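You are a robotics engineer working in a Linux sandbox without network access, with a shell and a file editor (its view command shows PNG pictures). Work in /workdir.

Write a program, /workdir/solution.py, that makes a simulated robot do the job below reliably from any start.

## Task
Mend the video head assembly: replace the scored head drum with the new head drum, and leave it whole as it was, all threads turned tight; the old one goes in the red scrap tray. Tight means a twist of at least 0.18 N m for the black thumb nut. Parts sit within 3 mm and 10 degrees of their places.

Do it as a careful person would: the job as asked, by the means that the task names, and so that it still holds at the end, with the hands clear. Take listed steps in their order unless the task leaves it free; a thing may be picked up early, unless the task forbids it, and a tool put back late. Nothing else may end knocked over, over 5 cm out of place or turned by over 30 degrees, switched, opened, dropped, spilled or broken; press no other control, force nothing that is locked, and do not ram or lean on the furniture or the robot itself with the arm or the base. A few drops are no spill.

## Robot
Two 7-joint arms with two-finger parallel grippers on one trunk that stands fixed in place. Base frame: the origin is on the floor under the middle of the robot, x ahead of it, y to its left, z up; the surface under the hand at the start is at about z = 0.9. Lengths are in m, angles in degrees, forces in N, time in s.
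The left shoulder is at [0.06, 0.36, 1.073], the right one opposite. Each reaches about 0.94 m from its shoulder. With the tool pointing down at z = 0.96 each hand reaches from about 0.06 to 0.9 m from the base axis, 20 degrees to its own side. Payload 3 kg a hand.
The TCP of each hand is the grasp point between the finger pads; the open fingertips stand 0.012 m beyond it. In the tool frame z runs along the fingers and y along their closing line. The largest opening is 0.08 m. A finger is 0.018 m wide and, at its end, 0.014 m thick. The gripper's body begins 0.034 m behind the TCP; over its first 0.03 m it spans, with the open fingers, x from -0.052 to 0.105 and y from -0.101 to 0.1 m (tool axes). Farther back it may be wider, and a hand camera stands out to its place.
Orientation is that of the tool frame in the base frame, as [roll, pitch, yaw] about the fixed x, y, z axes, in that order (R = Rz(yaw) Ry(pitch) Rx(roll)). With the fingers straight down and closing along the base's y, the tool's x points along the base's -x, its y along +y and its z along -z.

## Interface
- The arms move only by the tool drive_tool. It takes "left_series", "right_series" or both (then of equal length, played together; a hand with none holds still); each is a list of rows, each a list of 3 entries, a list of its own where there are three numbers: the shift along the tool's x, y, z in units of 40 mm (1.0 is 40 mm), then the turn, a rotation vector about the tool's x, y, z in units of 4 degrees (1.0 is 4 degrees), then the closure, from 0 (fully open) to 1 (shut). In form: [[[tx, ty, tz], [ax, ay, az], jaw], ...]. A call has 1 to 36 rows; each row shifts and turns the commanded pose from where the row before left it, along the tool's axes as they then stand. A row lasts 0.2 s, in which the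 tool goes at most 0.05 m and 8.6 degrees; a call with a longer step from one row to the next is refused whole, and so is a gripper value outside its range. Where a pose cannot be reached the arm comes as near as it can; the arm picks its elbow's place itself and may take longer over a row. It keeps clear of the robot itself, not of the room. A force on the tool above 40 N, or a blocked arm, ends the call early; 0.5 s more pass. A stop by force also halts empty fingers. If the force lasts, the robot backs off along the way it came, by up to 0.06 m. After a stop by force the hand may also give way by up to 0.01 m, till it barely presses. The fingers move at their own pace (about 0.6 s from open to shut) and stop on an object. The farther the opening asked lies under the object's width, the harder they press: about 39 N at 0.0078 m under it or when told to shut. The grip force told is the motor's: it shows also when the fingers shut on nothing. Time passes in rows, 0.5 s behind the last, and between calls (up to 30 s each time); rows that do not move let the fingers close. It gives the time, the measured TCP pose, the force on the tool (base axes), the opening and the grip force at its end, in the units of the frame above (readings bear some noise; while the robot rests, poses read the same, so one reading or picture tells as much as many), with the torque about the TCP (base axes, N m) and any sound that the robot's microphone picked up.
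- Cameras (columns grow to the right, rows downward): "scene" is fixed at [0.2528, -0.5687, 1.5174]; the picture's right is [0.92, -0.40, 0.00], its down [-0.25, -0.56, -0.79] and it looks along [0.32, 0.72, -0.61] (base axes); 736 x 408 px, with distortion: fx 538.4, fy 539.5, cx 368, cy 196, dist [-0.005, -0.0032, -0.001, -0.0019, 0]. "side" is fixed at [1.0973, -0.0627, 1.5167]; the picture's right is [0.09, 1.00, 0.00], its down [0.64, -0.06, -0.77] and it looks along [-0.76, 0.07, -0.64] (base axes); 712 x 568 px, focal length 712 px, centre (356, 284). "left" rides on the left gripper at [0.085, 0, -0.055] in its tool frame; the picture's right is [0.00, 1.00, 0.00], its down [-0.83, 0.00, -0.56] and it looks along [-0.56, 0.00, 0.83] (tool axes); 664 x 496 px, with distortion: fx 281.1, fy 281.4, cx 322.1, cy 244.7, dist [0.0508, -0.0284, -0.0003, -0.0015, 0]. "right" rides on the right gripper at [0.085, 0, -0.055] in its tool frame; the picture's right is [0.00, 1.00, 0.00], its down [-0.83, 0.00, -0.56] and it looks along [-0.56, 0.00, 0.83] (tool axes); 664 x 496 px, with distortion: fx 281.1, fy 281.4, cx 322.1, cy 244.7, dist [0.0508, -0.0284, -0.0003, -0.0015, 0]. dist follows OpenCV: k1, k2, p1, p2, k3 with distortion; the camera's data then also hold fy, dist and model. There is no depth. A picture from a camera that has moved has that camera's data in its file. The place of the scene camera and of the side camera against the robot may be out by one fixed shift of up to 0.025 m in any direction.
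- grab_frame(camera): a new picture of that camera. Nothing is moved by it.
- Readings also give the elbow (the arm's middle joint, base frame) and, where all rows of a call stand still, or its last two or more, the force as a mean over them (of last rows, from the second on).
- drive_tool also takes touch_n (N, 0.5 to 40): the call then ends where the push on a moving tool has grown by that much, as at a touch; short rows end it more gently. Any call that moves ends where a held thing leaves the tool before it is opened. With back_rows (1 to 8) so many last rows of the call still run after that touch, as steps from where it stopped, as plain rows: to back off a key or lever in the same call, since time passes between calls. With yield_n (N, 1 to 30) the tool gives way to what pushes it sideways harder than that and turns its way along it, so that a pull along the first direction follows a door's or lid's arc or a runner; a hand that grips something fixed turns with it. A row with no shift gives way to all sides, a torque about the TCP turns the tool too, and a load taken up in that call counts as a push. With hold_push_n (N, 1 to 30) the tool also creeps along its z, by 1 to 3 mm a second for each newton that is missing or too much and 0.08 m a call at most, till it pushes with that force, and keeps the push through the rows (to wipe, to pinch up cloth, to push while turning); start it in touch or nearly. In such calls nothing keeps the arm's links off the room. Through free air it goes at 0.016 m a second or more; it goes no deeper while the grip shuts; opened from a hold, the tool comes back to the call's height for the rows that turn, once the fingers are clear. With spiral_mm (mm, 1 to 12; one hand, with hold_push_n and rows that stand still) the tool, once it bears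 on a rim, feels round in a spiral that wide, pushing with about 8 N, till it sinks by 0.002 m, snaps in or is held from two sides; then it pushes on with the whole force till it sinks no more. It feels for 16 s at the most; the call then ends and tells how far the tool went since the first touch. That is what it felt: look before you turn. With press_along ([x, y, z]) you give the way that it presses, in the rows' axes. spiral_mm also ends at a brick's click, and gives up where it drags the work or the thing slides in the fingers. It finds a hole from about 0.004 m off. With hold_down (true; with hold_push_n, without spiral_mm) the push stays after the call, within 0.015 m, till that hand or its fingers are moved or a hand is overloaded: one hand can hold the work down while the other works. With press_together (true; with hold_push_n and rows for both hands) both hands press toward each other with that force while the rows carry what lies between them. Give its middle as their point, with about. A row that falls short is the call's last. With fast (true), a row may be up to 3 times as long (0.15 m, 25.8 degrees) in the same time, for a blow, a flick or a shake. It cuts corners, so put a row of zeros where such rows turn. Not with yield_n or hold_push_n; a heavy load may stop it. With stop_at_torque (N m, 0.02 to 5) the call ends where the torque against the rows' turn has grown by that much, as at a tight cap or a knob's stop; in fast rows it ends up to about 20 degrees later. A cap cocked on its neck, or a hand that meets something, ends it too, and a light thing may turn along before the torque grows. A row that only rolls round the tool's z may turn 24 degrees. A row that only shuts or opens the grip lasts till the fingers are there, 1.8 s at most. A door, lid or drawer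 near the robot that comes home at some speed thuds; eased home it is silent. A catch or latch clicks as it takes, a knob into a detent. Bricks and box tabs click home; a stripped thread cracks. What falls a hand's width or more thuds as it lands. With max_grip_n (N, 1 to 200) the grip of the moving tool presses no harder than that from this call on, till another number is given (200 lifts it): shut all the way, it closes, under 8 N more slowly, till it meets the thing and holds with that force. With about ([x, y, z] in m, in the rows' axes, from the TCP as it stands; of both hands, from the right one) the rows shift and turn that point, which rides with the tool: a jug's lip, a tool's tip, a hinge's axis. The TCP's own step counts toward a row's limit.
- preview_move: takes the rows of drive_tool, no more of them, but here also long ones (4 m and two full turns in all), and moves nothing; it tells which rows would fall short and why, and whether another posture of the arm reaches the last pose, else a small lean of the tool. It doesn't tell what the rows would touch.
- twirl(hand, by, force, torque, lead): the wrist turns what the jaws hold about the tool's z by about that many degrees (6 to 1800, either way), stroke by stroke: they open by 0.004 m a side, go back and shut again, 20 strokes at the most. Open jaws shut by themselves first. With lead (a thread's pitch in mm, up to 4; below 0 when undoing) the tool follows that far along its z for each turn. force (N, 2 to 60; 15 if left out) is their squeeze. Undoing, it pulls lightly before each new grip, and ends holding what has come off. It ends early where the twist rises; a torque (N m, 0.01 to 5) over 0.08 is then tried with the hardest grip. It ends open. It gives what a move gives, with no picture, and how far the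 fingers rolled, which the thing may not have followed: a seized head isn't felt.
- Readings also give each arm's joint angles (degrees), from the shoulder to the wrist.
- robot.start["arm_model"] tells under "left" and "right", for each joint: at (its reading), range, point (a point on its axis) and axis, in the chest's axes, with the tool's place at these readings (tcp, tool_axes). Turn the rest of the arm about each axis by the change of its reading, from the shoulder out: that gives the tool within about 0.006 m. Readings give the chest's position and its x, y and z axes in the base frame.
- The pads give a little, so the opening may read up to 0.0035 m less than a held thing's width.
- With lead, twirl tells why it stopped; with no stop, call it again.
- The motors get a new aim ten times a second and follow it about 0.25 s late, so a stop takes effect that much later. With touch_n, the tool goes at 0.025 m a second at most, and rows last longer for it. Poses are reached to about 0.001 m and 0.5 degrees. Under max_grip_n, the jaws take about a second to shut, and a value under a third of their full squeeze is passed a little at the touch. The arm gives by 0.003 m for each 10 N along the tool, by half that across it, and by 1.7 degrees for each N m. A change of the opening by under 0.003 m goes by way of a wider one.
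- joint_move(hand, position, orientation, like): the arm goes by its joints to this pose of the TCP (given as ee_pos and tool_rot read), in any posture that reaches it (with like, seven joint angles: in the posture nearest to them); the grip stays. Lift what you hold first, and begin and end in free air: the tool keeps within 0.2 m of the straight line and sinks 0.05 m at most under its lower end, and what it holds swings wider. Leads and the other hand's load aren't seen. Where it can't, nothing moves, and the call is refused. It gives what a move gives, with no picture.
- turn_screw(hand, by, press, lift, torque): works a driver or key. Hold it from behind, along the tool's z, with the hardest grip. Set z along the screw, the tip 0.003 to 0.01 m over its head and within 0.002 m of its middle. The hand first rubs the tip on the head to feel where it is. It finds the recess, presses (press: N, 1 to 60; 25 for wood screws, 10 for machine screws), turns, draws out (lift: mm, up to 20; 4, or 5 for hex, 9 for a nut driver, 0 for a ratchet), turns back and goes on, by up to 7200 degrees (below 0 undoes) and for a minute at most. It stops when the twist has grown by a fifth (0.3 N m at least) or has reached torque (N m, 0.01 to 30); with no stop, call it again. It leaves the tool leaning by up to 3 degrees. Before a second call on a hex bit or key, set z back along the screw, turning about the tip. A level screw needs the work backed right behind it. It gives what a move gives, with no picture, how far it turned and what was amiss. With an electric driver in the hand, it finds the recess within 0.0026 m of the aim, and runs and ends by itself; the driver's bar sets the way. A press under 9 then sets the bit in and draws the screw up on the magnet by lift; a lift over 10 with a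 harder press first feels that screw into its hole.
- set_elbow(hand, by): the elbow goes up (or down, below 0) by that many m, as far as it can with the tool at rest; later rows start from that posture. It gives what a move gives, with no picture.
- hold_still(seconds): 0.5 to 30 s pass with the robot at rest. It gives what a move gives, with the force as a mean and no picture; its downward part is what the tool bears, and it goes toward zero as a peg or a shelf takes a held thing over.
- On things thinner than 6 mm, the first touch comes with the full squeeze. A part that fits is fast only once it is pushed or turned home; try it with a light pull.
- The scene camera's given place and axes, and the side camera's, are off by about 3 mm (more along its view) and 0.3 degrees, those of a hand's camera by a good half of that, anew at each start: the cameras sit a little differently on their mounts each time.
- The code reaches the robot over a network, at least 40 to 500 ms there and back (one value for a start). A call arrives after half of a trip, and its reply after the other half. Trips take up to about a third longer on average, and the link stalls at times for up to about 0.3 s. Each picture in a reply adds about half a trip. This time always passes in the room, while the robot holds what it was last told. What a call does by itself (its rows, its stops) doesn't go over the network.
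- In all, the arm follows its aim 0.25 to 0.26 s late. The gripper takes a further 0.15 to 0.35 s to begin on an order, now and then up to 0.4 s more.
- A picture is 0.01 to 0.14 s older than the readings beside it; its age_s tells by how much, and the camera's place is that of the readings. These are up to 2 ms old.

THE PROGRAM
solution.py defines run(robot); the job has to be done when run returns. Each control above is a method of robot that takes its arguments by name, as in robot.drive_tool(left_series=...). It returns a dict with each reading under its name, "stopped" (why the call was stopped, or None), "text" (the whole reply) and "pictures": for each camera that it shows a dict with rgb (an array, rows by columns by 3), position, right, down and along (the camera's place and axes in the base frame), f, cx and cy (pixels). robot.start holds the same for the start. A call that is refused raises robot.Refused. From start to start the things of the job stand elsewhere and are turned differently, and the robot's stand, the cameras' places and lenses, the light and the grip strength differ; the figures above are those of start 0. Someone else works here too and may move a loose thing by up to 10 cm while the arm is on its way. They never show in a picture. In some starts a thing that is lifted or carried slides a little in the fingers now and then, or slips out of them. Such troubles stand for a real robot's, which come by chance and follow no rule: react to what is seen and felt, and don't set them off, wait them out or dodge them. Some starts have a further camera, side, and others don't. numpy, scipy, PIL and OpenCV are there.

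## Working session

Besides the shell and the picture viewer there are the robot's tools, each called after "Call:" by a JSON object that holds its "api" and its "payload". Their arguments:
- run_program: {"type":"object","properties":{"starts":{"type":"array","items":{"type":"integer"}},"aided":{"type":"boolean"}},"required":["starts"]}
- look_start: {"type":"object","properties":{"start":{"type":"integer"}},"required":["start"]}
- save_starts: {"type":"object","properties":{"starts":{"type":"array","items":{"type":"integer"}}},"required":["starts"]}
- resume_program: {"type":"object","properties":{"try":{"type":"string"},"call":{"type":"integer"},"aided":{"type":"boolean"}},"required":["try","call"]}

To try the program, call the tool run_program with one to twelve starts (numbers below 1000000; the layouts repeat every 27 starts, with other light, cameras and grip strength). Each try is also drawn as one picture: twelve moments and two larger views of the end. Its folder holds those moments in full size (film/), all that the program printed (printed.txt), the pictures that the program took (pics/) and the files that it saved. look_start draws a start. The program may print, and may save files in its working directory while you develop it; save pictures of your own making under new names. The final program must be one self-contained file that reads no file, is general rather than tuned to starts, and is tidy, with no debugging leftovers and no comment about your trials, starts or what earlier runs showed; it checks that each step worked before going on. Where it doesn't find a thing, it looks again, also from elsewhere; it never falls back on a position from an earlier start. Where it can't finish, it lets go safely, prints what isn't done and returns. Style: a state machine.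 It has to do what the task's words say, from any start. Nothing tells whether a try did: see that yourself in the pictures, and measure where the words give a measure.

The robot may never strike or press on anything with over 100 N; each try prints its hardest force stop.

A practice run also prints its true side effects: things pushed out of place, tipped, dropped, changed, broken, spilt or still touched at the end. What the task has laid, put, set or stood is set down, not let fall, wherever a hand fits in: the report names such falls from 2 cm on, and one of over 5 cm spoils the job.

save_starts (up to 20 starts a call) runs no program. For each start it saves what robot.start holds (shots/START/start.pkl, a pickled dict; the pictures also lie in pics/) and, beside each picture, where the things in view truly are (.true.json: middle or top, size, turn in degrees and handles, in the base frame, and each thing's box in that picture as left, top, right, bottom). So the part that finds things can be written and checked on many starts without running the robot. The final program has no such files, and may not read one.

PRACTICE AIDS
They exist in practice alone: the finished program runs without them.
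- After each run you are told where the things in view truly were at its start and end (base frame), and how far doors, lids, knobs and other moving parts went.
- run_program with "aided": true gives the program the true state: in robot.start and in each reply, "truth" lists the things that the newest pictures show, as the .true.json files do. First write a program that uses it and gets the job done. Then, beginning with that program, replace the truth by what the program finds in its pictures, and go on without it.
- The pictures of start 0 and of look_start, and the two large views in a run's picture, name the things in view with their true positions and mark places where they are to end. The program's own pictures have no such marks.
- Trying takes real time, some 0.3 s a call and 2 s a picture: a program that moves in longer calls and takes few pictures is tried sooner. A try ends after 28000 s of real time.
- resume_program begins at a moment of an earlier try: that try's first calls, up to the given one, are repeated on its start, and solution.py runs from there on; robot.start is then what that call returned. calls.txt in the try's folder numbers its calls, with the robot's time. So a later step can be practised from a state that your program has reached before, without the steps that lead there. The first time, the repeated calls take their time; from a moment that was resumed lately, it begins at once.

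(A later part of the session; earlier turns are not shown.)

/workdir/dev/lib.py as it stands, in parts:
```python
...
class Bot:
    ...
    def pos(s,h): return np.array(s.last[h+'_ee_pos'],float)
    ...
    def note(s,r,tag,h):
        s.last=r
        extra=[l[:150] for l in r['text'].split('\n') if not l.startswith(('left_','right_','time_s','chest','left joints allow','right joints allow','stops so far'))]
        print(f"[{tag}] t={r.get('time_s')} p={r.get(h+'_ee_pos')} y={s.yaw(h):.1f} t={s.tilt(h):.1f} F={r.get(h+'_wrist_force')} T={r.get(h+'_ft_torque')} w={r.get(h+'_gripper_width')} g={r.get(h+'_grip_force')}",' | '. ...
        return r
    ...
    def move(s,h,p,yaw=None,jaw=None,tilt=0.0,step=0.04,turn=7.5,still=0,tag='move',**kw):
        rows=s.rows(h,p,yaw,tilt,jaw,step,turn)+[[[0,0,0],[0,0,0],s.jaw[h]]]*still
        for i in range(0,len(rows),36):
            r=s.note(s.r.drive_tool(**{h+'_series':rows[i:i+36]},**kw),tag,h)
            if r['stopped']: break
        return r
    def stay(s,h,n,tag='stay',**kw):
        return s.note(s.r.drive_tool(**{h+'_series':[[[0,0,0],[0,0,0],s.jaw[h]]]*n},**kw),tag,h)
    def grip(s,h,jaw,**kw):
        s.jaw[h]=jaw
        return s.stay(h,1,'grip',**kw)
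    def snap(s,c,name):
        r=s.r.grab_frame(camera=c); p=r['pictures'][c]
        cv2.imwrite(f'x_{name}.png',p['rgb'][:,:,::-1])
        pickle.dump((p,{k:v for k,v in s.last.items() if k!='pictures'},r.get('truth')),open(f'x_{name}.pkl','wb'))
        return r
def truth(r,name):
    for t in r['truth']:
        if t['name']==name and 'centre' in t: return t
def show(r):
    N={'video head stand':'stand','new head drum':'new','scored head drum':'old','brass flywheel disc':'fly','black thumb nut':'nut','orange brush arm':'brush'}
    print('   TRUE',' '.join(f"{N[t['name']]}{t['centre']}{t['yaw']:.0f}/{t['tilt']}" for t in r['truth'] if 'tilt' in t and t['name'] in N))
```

```bash
cd /workdir; d=runs/012_start0; cut -c1-330 $d/printed.txt | sed 's/stopped in row.*force on the tool.*/TOUCH/; s/ brush.*//' | grep -E "spiral|TOUCH|twirl|TRUE"; tail -8 $d/calls.txt
```

```text
[move] t=341.0 p=[0.5993, -0.0204, 0.9959] y=-115.1 t=-0.1 F=[0.1, 0.0, -1.2] T=[0.0, -0.02, 0.0] w=0.0538 g=24.1 TOUCH
[spiral] t=346.1 p=[0.5992, -0.0206, 0.9647] y=-115.1 t=-0.2 F=[-0.6, -0.7, 0.9] T=[0.04, -0.01, 0.04] w=0.0538 g=24.4 the left tool went since the first touch: [-0.0003, 0.0001, -0.0256] | stopped in row 10 (left hand): it sank and bears again, or is held from two sides; the commanded pose is now the measured one
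[grip] t=355.8 p=[0.6017, 0.2925, 0.9231] y=-115.3 t=0.1 F=[0.6, 0.3, 4.9] T=[0.05, 0.13, -0.04] w=0.0589 g=0.0 TOUCH
[move] t=364.8 p=[0.6026, -0.0209, 1.0045] y=-115.0 t=-0.1 F=[0.2, -0.8, 0.3] T=[0.01, -0.04, 0.02] w=0.0 g=19.5 TOUCH
[spiral] t=382.0 p=[0.5981, -0.0242, 1.0043] y=-116.9 t=0.1 F=[0.9, -2.7, 6.5] T=[0.0, -0.04, -0.02] w=0.0 g=20.3 the left tool went since the first touch: [-0.0047, -0.0033, 0.0]
   TRUE stand[0.601, -0.017, 0.946]-115/0 new[0.599, -0.02, 0.958]-115/0 fly[0.567, 0.282, 0.906]-115/0 nut[0.72, 0.111, 0.907]-25/0
[move] t=397.9 p=[0.6015, -0.02, 1.0065] y=-115.3 t=-0.0 F=[-0.2, 0.2, 0.1] T=[0.02, -0.03, 0.02] w=0.0248 g=22.7 TOUCH
[spiral] t=402.6 p=[0.5992, -0.0197, 0.9996] y=-115.3 t=0.0 F=[0.2, -0.1, -0.4] T=[0.0, 0.0, 0.0] w=0.0248 g=22.8 the left tool went since the first touch: [-0.0022, 0.001, -0.0066] | stopped in row 10 (left hand): it sank and bears again, or is held from two sides; the commanded pose is now the measured one
   TRUE stand[0.601, -0.017, 0.946]-115/0 new[0.599, -0.02, 0.958]-115/0 fly[0.567, 0.282, 0.906]-115/0 nut[0.599, -0.02, 0.992]-25/0
[twirl] t=466.8 p=[0.5993, -0.02, 0.9969] y=-255.9 t=0.8 F=[0.6, -0.5, 0.4] T=[0.04, 0.0, 0.0] w=0.0388 g=0.1 fingers rolled: 1040.0 | strokes: 7
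   TRUE stand[0.6, -0.017, 0.946]-115/0 new[0.599, -0.02, 0.958]-115/0 fly[0.567, 0.282, 0.906]-115/0 nut[0.599, -0.02, 0.989]15/0
[twirl] t=529.8 p=[0.5989, -0.0195, 0.9937] y=-256.1 t=0.9 F=[-0.5, 0.3, 0.0] T=[-0.02, 0.01, -0.01] w=0.0388 g=0.1 fingers rolled: 900.0 | strokes: 6
   TRUE stand[0.6, -0.017, 0.946]-115/0 new[0.599, -0.02, 0.958]-115/0 fly[0.567, 0.282, 0.906]-115/0 nut[0.599, -0.02, 0.986]-166/0
[twirl] t=580.6 p=[0.599, -0.0197, 0.9933] y=-175.4 t=-0.4 F=[-0.2, 0.1, 0.3] T=[-0.04, 0.0, 0.02] w=0.0384 g=0.0 fingers rolled: 453.0 | strokes: 5 | stopped: the twist at the wrist rose to the torque asked for
   TRUE stand[0.6, -0.017, 0.946]-115/0 new[0.599, -0.02, 0.958]-115/0 fly[0.567, 0.282, 0.906]-115/0 nut[0.599, -0.02, 0.985]-25/0
140 402.6 s drive_tool
141 402.7 s grab_frame
142 466.8 s twirl
143 467.0 s grab_frame
144 529.8 s twirl
145 529.9 s grab_frame
146 580.6 s twirl
147 580.8 s grab_frame
```

```bash
cd /workdir; cat > fing.py <<'E'
import pickle,numpy as np,cv2
rows=[]
for s in range(0,27):
    d=pickle.load(open(f'shots/{s}/start.pkl','rb'))
    rows.append([d['pictures'][h]['rgb'] for h in ['left','right']])
    
A=np.array(rows).astype(np.float32)
m=A.mean((0,1))
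cv2.imwrite('v/a.png',np.vstack([cv2.resize(m[300:496,:,::-1],None,fx=2.4,fy=2.4,interpolation=cv2.INTER_CUBIC),
   np.hstack([cv2.resize(A[s,0,315:385,150:233,::-1],(199,168),interpolation=cv2.INTER_CUBIC) for s in range(8)]+[np.zeros((168,2,3))]),
   np.hstack([cv2.resize(A[s,1,315:385,150:233,::-1],(199,168),interpolation=cv2.INTER_CUBIC) for s in range(8)]+[np.zeros((168,2,3))])]))
E
python3 fing.py
```

```text
[ WARN:0@3.309] global loadsave.cpp:1063 imwrite_ Unsupported depth image for selected encoder is fallbacked to CV_8U.
```

View /workdir/v/a.png

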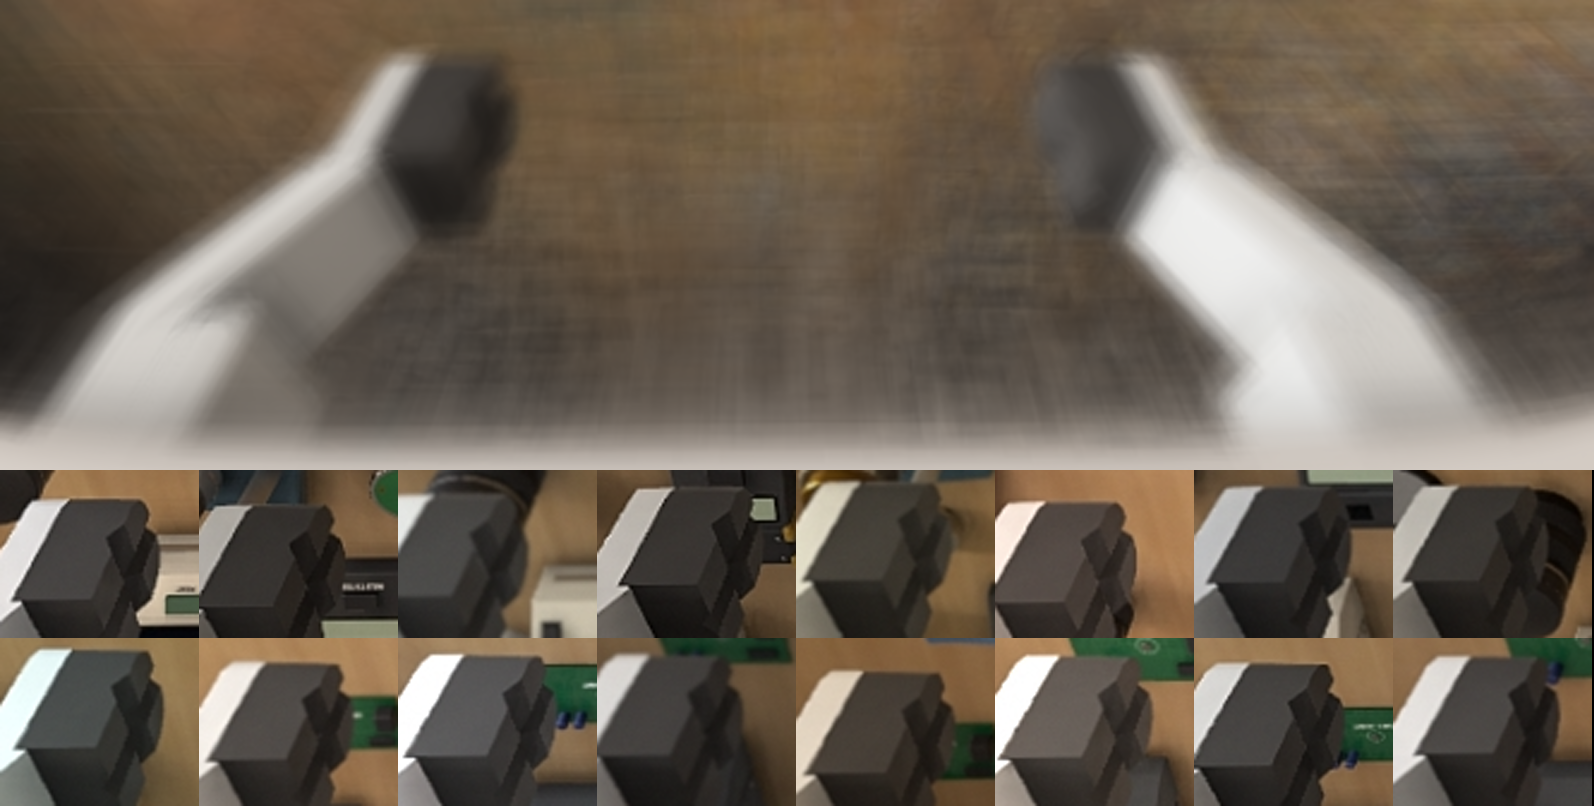

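```bash
cd /workdir; cat > dev/e5.py <<'E'
def run(robot):
    b=Bot(robot)
    def go(h,p,R=None,jaw=None,**kw):
        b.move(h,p,R,jaw,**kw)
        b.move(h,p,R,tag='fix')
    def both(x,y,z,yaw):
        L=b.rows('left',[x,y,z],-yaw,turn=7.5); R=b.rows('right',[x,-y,z],yaw,turn=7.5)
        n=max(len(L),len(R)); Z=[[[0,0,0],[0,0,0],0.0]]
        b.note(robot.drive_tool(left_series=L+Z*(n-len(L)),right_series=R+Z*(n-len(R))),'both','left')
    nut=np.array(truth(robot.start,'black thumb nut')['centre'])
    sy=truth(robot.start,'video head stand')['yaw']
    for k,v in enumerate([(0.56,0.16,1.15,0),(0.70,0.16,1.13,0),(0.72,0.24,1.12,90)]):
        both(*v); b.snap('left',f's{k}l'); b.snap('right',f's{k}r')
    h,o,sg=('left','right',1) if nut[1]>0 else ('right','left',-1)
    b.move(o,[0.42,-sg*0.45,1.2],0)
    sh=np.array([0.06,sg*0.36,0]); d=nut-sh; d[2]=0; dist=np.linalg.norm(d); az=np.degrees(np.arctan2(d[1],d[0]))
    P=nut-d/dist*max(0,dist-0.76); P[2]=1.045
    for k,rel in enumerate([60,-30,-120]):
        b.move(h,P,az+sg*rel); b.snap(h,f'c{k}{h[0]}')
    ax=np.array([np.cos(np.radians(sy)),np.sin(np.radians(sy)),0])
    cube=nut-0.052*ax; cube[2]=0.991
    yaw=sy if h=='left' else sy+180
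    if np.linalg.norm((cube-sh)[:2])>0.775: return
    b.move(h,cube+[0,0,0.04],yaw,0.5); b.snap(h,'b0')
    go(h,cube+[0,0,0.004],yaw)
    b.grip(h,1.0,max_grip_n=25)
    b.move(h,b.pos(h)+[0,0,0.025],step=0.004); show(b.snap(h,'b1'))
    rng=np.random.default_rng(int(abs(sy)))
    a=rng.uniform(0,6.28); off=0.002*np.array([np.cos(a),np.sin(a),0]); dy=rng.uniform(-5,5)
    print('OFFSET',off,dy)
    go(h,cube+off+[0,0,0.02],yaw+dy)
    b.move(h,cube+off+[0,0,0.0],step=0.002,touch_n=4)
    b.stay(h,10,'spiral',hold_push_n=8,spiral_mm=4)
    b.grip(h,0.5)
    b.move(h,b.pos(h)+[0,0,0.035],step=0.01); show(b.snap(h,'b2'))
E
cat dev/lib.py dev/e5.py > solution.py
```

```text
(no output)
```

Call:
{"api": "run_program", "payload": {"starts": [1,4,6,26], "aided": true}}

```text
start 1: the program ran to its end; ended at 44 s after 30 calls; force stops 0; side effects: none; picture: runs/013_start1/film.png
truly, at the start (base frame, m): video head stand middle [0.766, 0.114, 0.946], turned -103.0 degrees; new head drum middle [0.807, 0.243, 0.908], turned -16.0 degrees; brass flywheel disc middle [0.765, 0.111, 0.972], turned -103.0 degrees; black thumb nut middle [0.765, 0.111, 0.985], turned -103.0 degrees; orange brush arm middle [0.772, 0.139, 0.991], turned -103.0 degrees; scored head drum middle [0.765, 0.111, 0.958], turned -103.0 degrees; red scrap tray top [0.703, -0.059, 0.904], turned -86.0 degrees; red scrap tray middle [0.703, -0.059, 0.912], turned -86.0 degrees; rechargeable cell middle [0.913, 0.39, 0.93], turned -90.0 degrees; rechargeable cell middle [0.913, 0.34, 0.93], turned -90.0 degrees; rechargeable cell middle [0.913, 0.29, 0.93], turned -90.0 degrees
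truly, at the end (base frame, m): video head stand middle [0.766, 0.114, 0.946], turned -102.0 degrees; new head drum middle [0.807, 0.243, 0.908], turned -16.0 degrees; brass flywheel disc middle [0.765, 0.111, 0.972], turned -102.0 degrees; black thumb nut middle [0.765, 0.111, 0.985], turned -102.0 degrees; orange brush arm middle [0.77, 0.14, 0.991], turned -105.0 degrees; scored head drum middle [0.765, 0.111, 0.958], turned -102.0 degrees; red scrap tray top [0.703, -0.059, 0.904], turned -86.0 degrees; cell tester test key middle [0.917, 0.19, 0.921], slid to -0.0 (shut 0.0, open 0.002); rechargeable cell middle [0.913, 0.29, 0.93], turned -90.0 degrees; cell tester middle [0.95, 0.19, 0.918], turned -90.0 degrees; lens cap middle [0.95, 0.03, 0.984], turned 0.0 degrees; camera lens middle [0.95, 0.03, 0.937], turned 0.0 degrees; rechargeable cell middle [0.913, 0.34, 0.93], turned -90.0 degrees; cell block middle [0.93, 0.34, 0.912], turned -90.0 degrees; red scrap tray middle [0.703, -0.059, 0.912], turned -86.0 degrees; rechargeable cell middle [0.947, 0.34, 0.93], turned -90.0 degrees
truly, parts that move: cell tester test key slides from 0 (shut) to 2 (open) mm: -0 at the start, -0 to -0 on the way, -0 at the end
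0 
[move] t=13.3 p=[0.4185, -0.4496, 1.1984] y=0.0 t=0.2 F=[0.1, -0.3, 0.4] T=[-0.01, 0.03, 0.0] w=0.0802 g=0.0 
[move] t=17.6 p=[0.7652, 0.1116, 1.0447] y=40.7 t=-0.0 F=[-0.4, -0.1, -0.3] T=[-0.01, -0.02, -0.03] w=0.08 g=0.1 
[move] t=21.2 p=[0.765, 0.1117, 1.0448] y=-49.8 t=-0.1 F=[0.0, 0.7, -0.1] T=[0.03, 0.02, 0.04] w=0.08 g=0.0 
[move] t=24.8 p=[0.7652, 0.1109, 1.0448] y=-139.2 t=0.3 F=[-0.1, -0.1, -0.4] T=[0.02, 0.0, 0.01] w=0.08 g=0.0 
[move] t=26.8 p=[0.7773, 0.1628, 1.0316] y=-103.0 t=-0.1 F=[0.4, 0.0, 0.0] T=[-0.03, 0.0, 0.02] w=0.04 g=0.1 
[move] t=28.1 p=[0.7786, 0.1611, 0.9954] y=-103.1 t=-0.1 F=[-0.1, -0.3, 0.7] T=[0.01, -0.01, 0.02] w=0.04 g=0.1 
[fix] t=29.0 p=[0.7756, 0.1615, 0.9943] y=-103.1 t=-0.1 F=[-0.4, -0.2, 0.0] T=[0.0, -0.05, -0.01] w=0.04 g=0.1 
[grip] t=31.6 p=[0.7759, 0.1617, 0.9943] y=-102.9 t=0.1 F=[5.4, -2.2, 0.0] T=[0.08, 0.08, 0.04] w=0.0201 g=21.4 
[move] t=33.7 p=[0.7742, 0.1604, 1.0191] y=-102.9 t=-0.2 F=[0.7, 0.3, -0.2] T=[-0.03, -0.01, 0.02] w=0.02 g=20.1 heard: pop
   TRUE stand[0.766, 0.114, 0.946]-102/0 new[0.807, 0.243, 0.908]-16/0 fly[0.765, 0.111, 0.972]-102/0 nut[0.765, 0.111, 0.985]-102/0 brush[0.769, 0.138, 1.016]-102/0 old[0.765, 0.111, 0.958]-102/0
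OFFSET [-0.0008  0.0018  0.    ] -2.756817773739524
[move] t=34.8 p=[0.777, 0.164, 1.0117] y=-105.8 t=0.5 F=[-0.1, -0.5, 1.2] T=[0.01, -0.04, -0.01] w=0.02 g=20.9 
[fix] t=35.7 p=[0.7758, 0.1644, 1.0104] y=-105.8 t=-0.2 F=[0.0, 0.0, -0.6] T=[0.03, 0.01, 0.0] w=0.02 g=21.3 
[move] t=37.5 p=[0.7754, 0.1636, 1.0051] y=-105.8 t=-0.2 F=[0.1, 0.4, 1.4] T=[0.05, 0.01, -0.04] w=0.02 g=21.0 stopped in row 6 (left hand): the force on the tool changed by as much as was asked; the commanded pose now lies on the row's line, as far along as th
[spiral] t=40.6 p=[0.7759, 0.1618, 0.9942] y=-105.7 t=-0.0 F=[0.9, -0.3, 1.3] T=[-0.04, 0.01, 0.02] w=0.02 g=20.8 the left tool went since the first touch: [0.0005, -0.0008, -0.0099] | heard: snap | stopped in row 10 (left hand): it sank and bears again, or is held from two sides; the commanded pose is now the measured one
[grip] t=41.9 p=[0.7758, 0.1618, 0.9941] y=-105.7 t=-0.0 F=[0.3, -0.3, 0.2] T=[0.01, -0.03, -0.01] w=0.0396 g=0.1 
[move] t=43.3 p=[0.7762, 0.1622, 1.0296] y=-105.7 t=-0.0 F=[-0.8, 0.8, 0.0] T=[-0.02, 0.0, 0.05] w=0.0396 g=0.1 
   TRUE stand[0.766, 0.114, 0.946]-102/0 new[0.807, 0.243, 0.908]-16/0 fly[0.765, 0.111, 0.972]-102/0 nut[0.765, 0.111, 0.985]-102/0 brush[0.77, 0.14, 0.991]-105/0 old[0.765, 0.111, 0.958]-102/0

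start 4: the program ran to its end; ended at 44 s after 30 calls; force stops 0; side effects: none; picture: runs/013_start4/film.png
truly, at the start (base frame, m): video head stand middle [0.743, 0.063, 0.946], turned -84.0 degrees; new head drum middle [0.865, 0.064, 0.908], turned -138.0 degrees; brass flywheel disc middle [0.744, 0.06, 0.972], turned -84.0 degrees; black thumb nut middle [0.744, 0.06, 0.985], turned -84.0 degrees; orange brush arm middle [0.741, 0.088, 0.991], turned -84.0 degrees; scored head drum middle [0.744, 0.06, 0.958], turned -84.0 degrees; red scrap tray top [0.788, -0.108, 0.904], turned -96.0 degrees; red scrap tray middle [0.788, -0.108, 0.912], turned -96.0 degrees; lens cloth middle [0.773, -0.322, 0.9]
truly, at the end (base frame, m): video head stand middle [0.743, 0.063, 0.946], turned -84.0 degrees; new head drum middle [0.865, 0.064, 0.908], turned -138.0 degrees; brass flywheel disc middle [0.744, 0.06, 0.972], turned -84.0 degrees; black thumb nut middle [0.744, 0.06, 0.985], turned -84.0 degrees; orange brush arm middle [0.742, 0.089, 0.991], turned -80.0 degrees; scored head drum middle [0.744, 0.06, 0.958], turned -84.0 degrees; red scrap tray top [0.788, -0.108, 0.904], turned -96.0 degrees; cell tester test key middle [0.967, 0.14, 0.921], slid to -0.0 (shut 0.0, open 0.002); red scrap tray middle [0.788, -0.108, 0.912], turned -96.0 degrees; rechargeable cell middle [0.963, 0.24, 0.93], turned -90.0 degrees; cell tester middle [1.0, 0.14, 0.918], turned -90.0 degrees; lens cap middle [1.0, -0.02, 0.984], turned 0.0 degrees; rechargeable cell middle [0.963, 0.29, 0.93], turned -90.0 degrees; camera lens middle [1.0, -0.02, 0.937], turned 0.0 degrees; media drawer middle [0.829, 0.28, 0.775], slid to 0.0 (shut 0.0,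 open 0.36); cell block middle [0.98, 0.29, 0.912], turned -90.0 degrees
truly, parts that move: cell tester test key slides from 0 (shut) to 2 (open) mm: -0 at the start, -0 to -0 on the way, -0 at the end; media drawer slides from 0 (shut) to 360 (open) mm: 0 at the start, 0 to 0 on the way, 0 at the end
1 g=0.0 
[move] t=12.6 p=[0.4172, -0.4521, 1.1985] y=-0.1 t=0.2 F=[-0.5, 0.2, -0.6] T=[0.02, -0.01, 0.0] w=0.0801 g=0.1 
[move] t=16.6 p=[0.7464, 0.0569, 1.0442] y=36.2 t=-0.1 F=[0.2, 0.4, -0.3] T=[-0.01, 0.04, -0.03] w=0.0801 g=0.1 
[move] t=20.8 p=[0.7419, 0.0611, 1.047] y=-53.4 t=0.0 F=[0.0, -0.5, -0.2] T=[-0.01, -0.01, 0.0] w=0.0801 g=0.0 
[move] t=24.2 p=[0.7443, 0.0605, 1.0435] y=-143.8 t=-0.0 F=[0.3, -0.4, 1.2] T=[-0.01, 0.01, 0.02] w=0.0801 g=0.0 
[move] t=26.8 p=[0.7391, 0.1119, 1.0312] y=-84.0 t=0.3 F=[0.2, -0.3, 0.1] T=[-0.01, 0.02, -0.01] w=0.0401 g=0.2 
[move] t=27.9 p=[0.7389, 0.1114, 0.9932] y=-84.2 t=0.1 F=[0.2, 0.0, -0.1] T=[0.02, 0.05, 0.0] w=0.0401 g=0.0 
[fix] t=28.7 p=[0.7387, 0.1114, 0.9953] y=-84.2 t=-0.2 F=[0.2, -0.1, 0.3] T=[0.03, 0.02, 0.01] w=0.0401 g=0.1 
[grip] t=30.5 p=[0.7382, 0.1119, 0.995] y=-84.1 t=-0.1 F=[-0.2, 0.5, -1.0] T=[-0.04, 0.04, 0.03] w=0.0198 g=23.7 
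[move] t=32.5 p=[0.7383, 0.1123, 1.0225] y=-84.1 t=-0.3 F=[0.6, -0.5, 0.4] T=[-0.02, 0.01, 0.0] w=0.0198 g=24.8 heard: pop
   TRUE stand[0.744, 0.063, 0.946]-84/0 new[0.865, 0.064, 0.908]-138/0 fly[0.744, 0.06, 0.972]-84/0 nut[0.744, 0.06, 0.985]-84/0 brush[0.741, 0.089, 1.019]-84/0 old[0.744, 0.06, 0.958]-84/0
OFFSET [-0.0002 -0.002   0.    ] 4.002036627318349
[move] t=33.4 p=[0.7384, 0.1096, 1.0108] y=-79.9 t=0.2 F=[-0.3, 0.4, -1.5] T=[0.03, -0.02, 0.0] w=0.0198 g=24.6 
[fix] t=34.2 p=[0.7386, 0.1104, 1.0103] y=-79.9 t=-0.0 F=[0.4, -0.2, 0.4] T=[-0.01, 0.0, -0.01] w=0.0198 g=24.2 
[move] t=35.9 p=[0.7375, 0.1093, 1.0059] y=-79.9 t=0.2 F=[-1.0, -0.9, 0.8] T=[0.01, -0.03, -0.01] w=0.0198 g=24.0 stopped in row 5 (left hand): the force on the tool changed by as much as was asked; the commanded pose now lies on the row's line, as far along as th
[spiral] t=41.1 p=[0.7382, 0.112, 0.9952] y=-79.9 t=-0.1 F=[-0.7, 0.6, 0.8] T=[-0.02, -0.02, 0.01] w=0.0198 g=23.8 the left tool went since the first touch: [0.0005, 0.003, -0.0107] | heard: snap | stopped in row 10 (left hand): it sank and bears again, or is held from two sides; the commanded pose is now the measured one
[grip] t=42.3 p=[0.7382, 0.112, 0.9951] y=-79.9 t=-0.1 F=[-0.8, 0.4, 0.2] T=[0.03, -0.02, 0.0] w=0.0401 g=0.0 
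[move] t=43.7 p=[0.7383, 0.1109, 1.0303] y=-79.9 t=-0.0 F=[0.1, 1.0, 0.3] T=[-0.01, 0.0, -0.02] w=0.0401 g=0.1 
   TRUE stand[0.743, 0.063, 0.946]-84/0 new[0.865, 0.064, 0.908]-138/0 fly[0.744, 0.06, 0.972]-84/0 nut[0.744, 0.06, 0.985]-84/0 brush[0.742, 0.089, 0.991]-80/0 old[0.744, 0.06, 0.958]-84/0

start 6: the program ran to its end; ended at 30 s after 16 calls; force stops 0; side effects: none; picture: runs/013_start6/film.png
truly, at the start (base frame, m): video head stand middle [0.783, -0.065, 0.946], turned -83.0 degrees; new head drum middle [0.646, -0.039, 0.908], turned 177.0 degrees; brass flywheel disc middle [0.783, -0.067, 0.972], turned -83.0 degrees; black thumb nut middle [0.783, -0.067, 0.985], turned -83.0 degrees; orange brush arm middle [0.78, -0.039, 0.991], turned -83.0 degrees; scored head drum middle [0.783, -0.067, 0.958], turned -83.0 degrees; red scrap tray top [0.727, -0.243, 0.904], turned -89.0 degrees; rechargeable cell middle [0.913, 0.24, 0.93], turned -90.0 degrees; rechargeable cell middle [0.913, 0.19, 0.93], turned -90.0 degrees; rechargeable cell middle [0.913, 0.14, 0.93], turned -90.0 degrees; camera battery middle [0.92, 0.33, 0.936], turned -90.0 degrees; rechargeable cell middle [0.947, 0.24, 0.93], turned -90.0 degrees; rechargeable cell middle [0.947, 0.19, 0.93], turned -90.0 degrees; cell block middle [0.93, 0.19, 0.912], turned -90.0 degrees; camera battery middle [0.92, 0.4, 0.936], turned -90.0 degrees; red scrap tray middle [0.727, -0.243, 0.912], turned -89.0 degrees
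truly, at the end (base frame, m): video head stand middle [0.783, -0.065, 0.946], turned -83.0 degrees; new head drum middle [0.646, -0.039, 0.908], turned 177.0 degrees; brass flywheel disc middle [0.783, -0.067, 0.972], turned -83.0 degrees; black thumb nut middle [0.783, -0.067, 0.985], turned -83.0 degrees; orange brush arm middle [0.78, -0.039, 0.991], turned -83.0 degrees; scored head drum middle [0.783, -0.067, 0.958], turned -83.0 degrees; red scrap tray top [0.727, -0.243, 0.904], turned -89.0 degrees; lens cap middle [0.95, -0.12, 0.984], turned 0.0 degrees; camera lens middle [0.95, -0.12, 0.937], turned 0.0 degrees; red scrap tray middle [0.727, -0.243, 0.912], turned -89.0 degrees; cell tester test key middle [0.917, 0.04, 0.921], slid to -0.0 (shut 0.0, open 0.002); cell tester middle [0.95, 0.04, 0.918], turned -90.0 degrees; polarising filter middle [0.92, -0.23, 0.903], turned 0.0 degrees; rechargeable cell middle [0.913, 0.14, 0.93], turned -90.0 degrees; rechargeable cell middle [0.913, 0.19, 0.93], turned -90.0 degrees; cell block middle [0.93, 0.19, 0.912], turned -90.0 degrees
truly, parts that move: media drawer slides from 0 (shut) to 360 (open) mm: 0 at the start, 0 to 0 on the way, 0 at the end; cell tester test key slides from 0 (shut) to 2 (open) mm: -0 at the start, -0 to -0 on the way, -0 at the end; parcel scale tare button slides from 0 (shut) to 2 (open) mm: -0 at the start, -0 to -0 on the way, -0 at the end
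[both] t=2.6 p=[0.5598, 0.1606, 1.1491] y=0.0 t=-0.0 F=[0.1, -0.6, -0.1] T=[0.0, 0.01, -0.01] w=0.08 g=0.1 
[both] t=6.3 p=[0.6996, 0.1596, 1.1318] y=-0.0 t=-0.0 F=[0.3, -0.3, -0.6] T=[0.0, 0.05, -0.01] w=0.08 g=0.1 
[both] t=11.7 p=[0.7209, 0.2393, 1.1197] y=-89.8 t=-0.2 F=[0.5, 0.1, 0.4] T=[-0.03, 0.01, 0.01] w=0.08 g=0.1 
[move] t=16.5 p=[0.4196, 0.4514, 1.1981] y=-0.1 t=0.3 F=[0.4, -0.2, 1.0] T=[-0.02, 0.03, 0.02] w=0.08 g=0.0 
[move] t=21.1 p=[0.7632, -0.0756, 1.0436] y=-38.1 t=-0.3 F=[-1.3, -1.1, -0.7] T=[0.02, 0.0, 0.03] w=0.08 g=0.1 
[move] t=25.2 p=[0.7648, -0.0735, 1.0459] y=52.7 t=-0.0 F=[0.1, 0.7, 0.6] T=[0.01, 0.03, 0.01] w=0.08 g=0.1 
[move] t=29.2 p=[0.7644, -0.0749, 1.0441] y=141.8 t=-0.2 F=[0.6, -0.1, -0.1] T=[0.0, 0.01, 0.04] w=0.08 g=0.1

start 26: the program ran to its end; ended at 41 s after 30 calls; force stops 0; side effects: none; picture: runs/013_start26/film.png
truly, at the start (base frame, m): video head stand middle [0.568, -0.086, 0.946], turned -83.0 degrees; new head drum middle [0.766, -0.101, 0.908], turned -82.0 degrees; brass flywheel disc middle [0.569, -0.089, 0.972], turned -83.0 degrees; black thumb nut middle [0.569, -0.089, 0.985], turned -83.0 degrees; orange brush arm middle [0.565, -0.061, 0.991], turned -83.0 degrees; scored head drum middle [0.569, -0.089, 0.958], turned -83.0 degrees; red scrap tray top [0.713, -0.262, 0.904], turned -92.0 degrees; lens cloth middle [0.623, -0.422, 0.9]; rechargeable cell middle [0.813, 0.14, 0.93], turned -90.0 degrees; cell tester test key middle [0.817, 0.04, 0.921], slid to -0.0 (shut 0.0, open 0.002); rechargeable cell middle [0.813, 0.19, 0.93], turned -90.0 degrees
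truly, at the end (base frame, m): video head stand middle [0.568, -0.086, 0.946], turned -83.0 degrees; new head drum middle [0.766, -0.101, 0.908], turned -82.0 degrees; brass flywheel disc middle [0.569, -0.089, 0.972], turned -83.0 degrees; black thumb nut middle [0.569, -0.089, 0.985], turned -83.0 degrees; orange brush arm middle [0.563, -0.061, 0.991], turned -88.0 degrees; scored head drum middle [0.569, -0.089, 0.958], turned -83.0 degrees; red scrap tray top [0.713, -0.262, 0.904], turned -92.0 degrees; cell tester test key middle [0.817, 0.04, 0.921], slid to -0.0 (shut 0.0, open 0.002); red scrap tray middle [0.713, -0.262, 0.912], turned -92.0 degrees; lens cap middle [0.85, -0.12, 0.984], turned 0.0 degrees; camera lens middle [0.85, -0.12, 0.937], turned 0.0 degrees; rechargeable cell middle [0.813, 0.14, 0.93], turned -90.0 degrees; cell tester middle [0.85, 0.04, 0.918], turned -90.0 degrees; polarising filter middle [0.82, -0.23, 0.903], turned 0.0 degrees; rechargeable cell middle [0.813, 0.19, 0.93], turned -90.0 degrees; cell block middle [0.83, 0.19, 0.912], turned -90.0 degrees
truly, parts that move: cell tester test key slides from 0 (shut) to 2 (open) mm: -0 at the start, -0 to -0 on the way, -0 at the end; parcel scale tare button slides from 0 (shut) to 2 (open) mm: -0 at the start, -0 to -0 on the way, -0 at the end
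 p=[0.4184, 0.451, 1.2018] y=0.2 t=-0.1 F=[0.6, -0.4, -0.2] T=[0.03, 0.05, -0.03] w=0.0801 g=0.0 
[move] t=15.3 p=[0.5679, -0.0899, 1.0443] y=-32.2 t=0.3 F=[0.0, -0.7, -0.3] T=[0.0, 0.02, -0.02] w=0.0797 g=0.1 
[move] t=18.8 p=[0.5695, -0.088, 1.0462] y=58.5 t=-0.3 F=[0.7, 0.1, -0.5] T=[0.0, -0.01, -0.03] w=0.0797 g=0.0 
[move] t=22.3 p=[0.568, -0.0896, 1.0442] y=147.9 t=-0.4 F=[0.7, 0.5, 0.7] T=[-0.01, 0.01, -0.01] w=0.0797 g=0.0 
[move] t=24.5 p=[0.5631, -0.0356, 1.0302] y=97.0 t=0.1 F=[-0.2, 0.3, -0.4] T=[-0.01, 0.02, 0.0] w=0.0401 g=0.0 
[move] t=25.6 p=[0.564, -0.0375, 0.996] y=97.1 t=0.3 F=[-0.5, -0.3, 0.5] T=[0.01, -0.01, 0.02] w=0.0401 g=0.0 
[fix] t=26.4 p=[0.5628, -0.0378, 0.9948] y=97.1 t=-0.2 F=[-0.8, 0.3, 0.3] T=[0.03, -0.01, 0.01] w=0.0401 g=0.0 
[grip] t=28.0 p=[0.5623, -0.0378, 0.9948] y=97.1 t=-0.2 F=[-0.5, 0.7, -1.0] T=[-0.01, 0.02, 0.0] w=0.0197 g=25.6 
[move] t=30.1 p=[0.5627, -0.0378, 1.0196] y=97.1 t=-0.2 F=[-0.3, -0.2, 0.1] T=[0.01, 0.05, 0.01] w=0.0197 g=26.0 heard: pop
   TRUE stand[0.569, -0.086, 0.946]-83/0 new[0.766, -0.101, 0.908]-82/0 fly[0.569, -0.089, 0.972]-83/0 nut[0.569, -0.089, 0.985]-83/0 brush[0.565, -0.061, 1.016]-83/0 old[0.569, -0.089, 0.958]-83/0
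OFFSET [-0.0008  0.0018  0.    ] -4.553951403237548
[move] t=31.1 p=[0.561, -0.036, 1.0112] y=92.2 t=-0.0 F=[-0.3, -0.1, 0.6] T=[0.01, -0.02, 0.02] w=0.0197 g=25.4 
[fix] t=31.9 p=[0.5612, -0.0361, 1.0113] y=92.3 t=-0.0 F=[1.0, -0.5, -1.2] T=[-0.03, -0.02, -0.05] w=0.0197 g=24.9 
[move] t=33.5 p=[0.5613, -0.0358, 1.0056] y=92.3 t=-0.0 F=[0.6, -0.7, 1.4] T=[0.0, -0.02, 0.01] w=0.0197 g=25.6 stopped in row 5 (right hand): the force on the tool changed by as much as was asked; the commanded pose now lies on the row's line, as far along as t
[spiral] t=38.0 p=[0.5623, -0.038, 0.9948] y=92.3 t=-0.3 F=[0.3, 0.1, 1.4] T=[-0.01, -0.01, 0.04] w=0.0197 g=25.8 the right tool went since the first touch: [0.0009, -0.002, -0.0106] | heard: snap | stopped in row 10 (right hand): it sank and bears again, or is held from two sides; the commanded pose is now the measured one
[grip] t=39.2 p=[0.5622, -0.038, 0.9948] y=92.3 t=-0.3 F=[0.1, -0.7, 0.3] T=[0.03, -0.01, 0.01] w=0.0397 g=0.0 
[move] t=40.6 p=[0.5614, -0.0389, 1.0294] y=92.2 t=0.1 F=[-0.7, 0.0, -0.6] T=[0.05, 0.01, -0.01] w=0.0397 g=0.1 
   TRUE stand[0.568, -0.086, 0.946]-83/0 new[0.766, -0.101, 0.908]-82/0 fly[0.569, -0.089, 0.972]-83/0 nut[0.569, -0.089, 0.985]-83/0 brush[0.563, -0.061, 0.991]-88/0 old[0.569, -0.089, 0.958]-83/0
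```

```bash
cd /workdir; ls runs; for d in runs/01[3-6]*; do echo $d; grep -E "OFFSET|spiral|stopped|TRUE|reach" $d/printed.txt | sed 's/stopped in row.*force on the tool.*/TOUCH/; s/TRUE.* brush/brush/' | cut -c1-300; done
```

```text
003_start0
004_start0
005_start0
006_start0
007_start0
008_start0
009_start0
010_start0
011_start0
012_start0
013_start1
013_start26
013_start4
013_start6
runs/013_start1
   brush[0.769, 0.138, 1.016]-102/0 old[0.765, 0.111, 0.958]-102/0
OFFSET [-0.0008  0.0018  0.    ] -2.756817773739524
[move] t=37.5 p=[0.7754, 0.1636, 1.0051] y=-105.8 t=-0.2 F=[0.1, 0.4, 1.4] T=[0.05, 0.01, -0.04] w=0.02 g=21.0 TOUCH
[spiral] t=40.6 p=[0.7759, 0.1618, 0.9942] y=-105.7 t=-0.0 F=[0.9, -0.3, 1.3] T=[-0.04, 0.01, 0.02] w=0.02 g=20.8 the left tool went since the first touch: [0.0005, -0.0008, -0.0099] | heard: snap | stopped in row 10 (left hand): it sank and bears again, or is held from two sides; the commanded pose
   brush[0.77, 0.14, 0.991]-105/0 old[0.765, 0.111, 0.958]-102/0
runs/013_start26
   brush[0.565, -0.061, 1.016]-83/0 old[0.569, -0.089, 0.958]-83/0
OFFSET [-0.0008  0.0018  0.    ] -4.553951403237548
[move] t=33.5 p=[0.5613, -0.0358, 1.0056] y=92.3 t=-0.0 F=[0.6, -0.7, 1.4] T=[0.0, -0.02, 0.01] w=0.0197 g=25.6 TOUCH
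[spiral] t=38.0 p=[0.5623, -0.038, 0.9948] y=92.3 t=-0.3 F=[0.3, 0.1, 1.4] T=[-0.01, -0.01, 0.04] w=0.0197 g=25.8 the right tool went since the first touch: [0.0009, -0.002, -0.0106] | heard: snap | stopped in row 10 (right hand): it sank and bears again, or is held from two sides; the commanded pos
   brush[0.563, -0.061, 0.991]-88/0 old[0.569, -0.089, 0.958]-83/0
runs/013_start4
   brush[0.741, 0.089, 1.019]-84/0 old[0.744, 0.06, 0.958]-84/0
OFFSET [-0.0002 -0.002   0.    ] 4.002036627318349
[move] t=35.9 p=[0.7375, 0.1093, 1.0059] y=-79.9 t=0.2 F=[-1.0, -0.9, 0.8] T=[0.01, -0.03, -0.01] w=0.0198 g=24.0 TOUCH
[spiral] t=41.1 p=[0.7382, 0.112, 0.9952] y=-79.9 t=-0.1 F=[-0.7, 0.6, 0.8] T=[-0.02, -0.02, 0.01] w=0.0198 g=23.8 the left tool went since the first touch: [0.0005, 0.003, -0.0107] | heard: snap | stopped in row 10 (left hand): it sank and bears again, or is held from two sides; the commanded pose 
   brush[0.742, 0.089, 0.991]-80/0 old[0.744, 0.06, 0.958]-84/0
runs/013_start6
```

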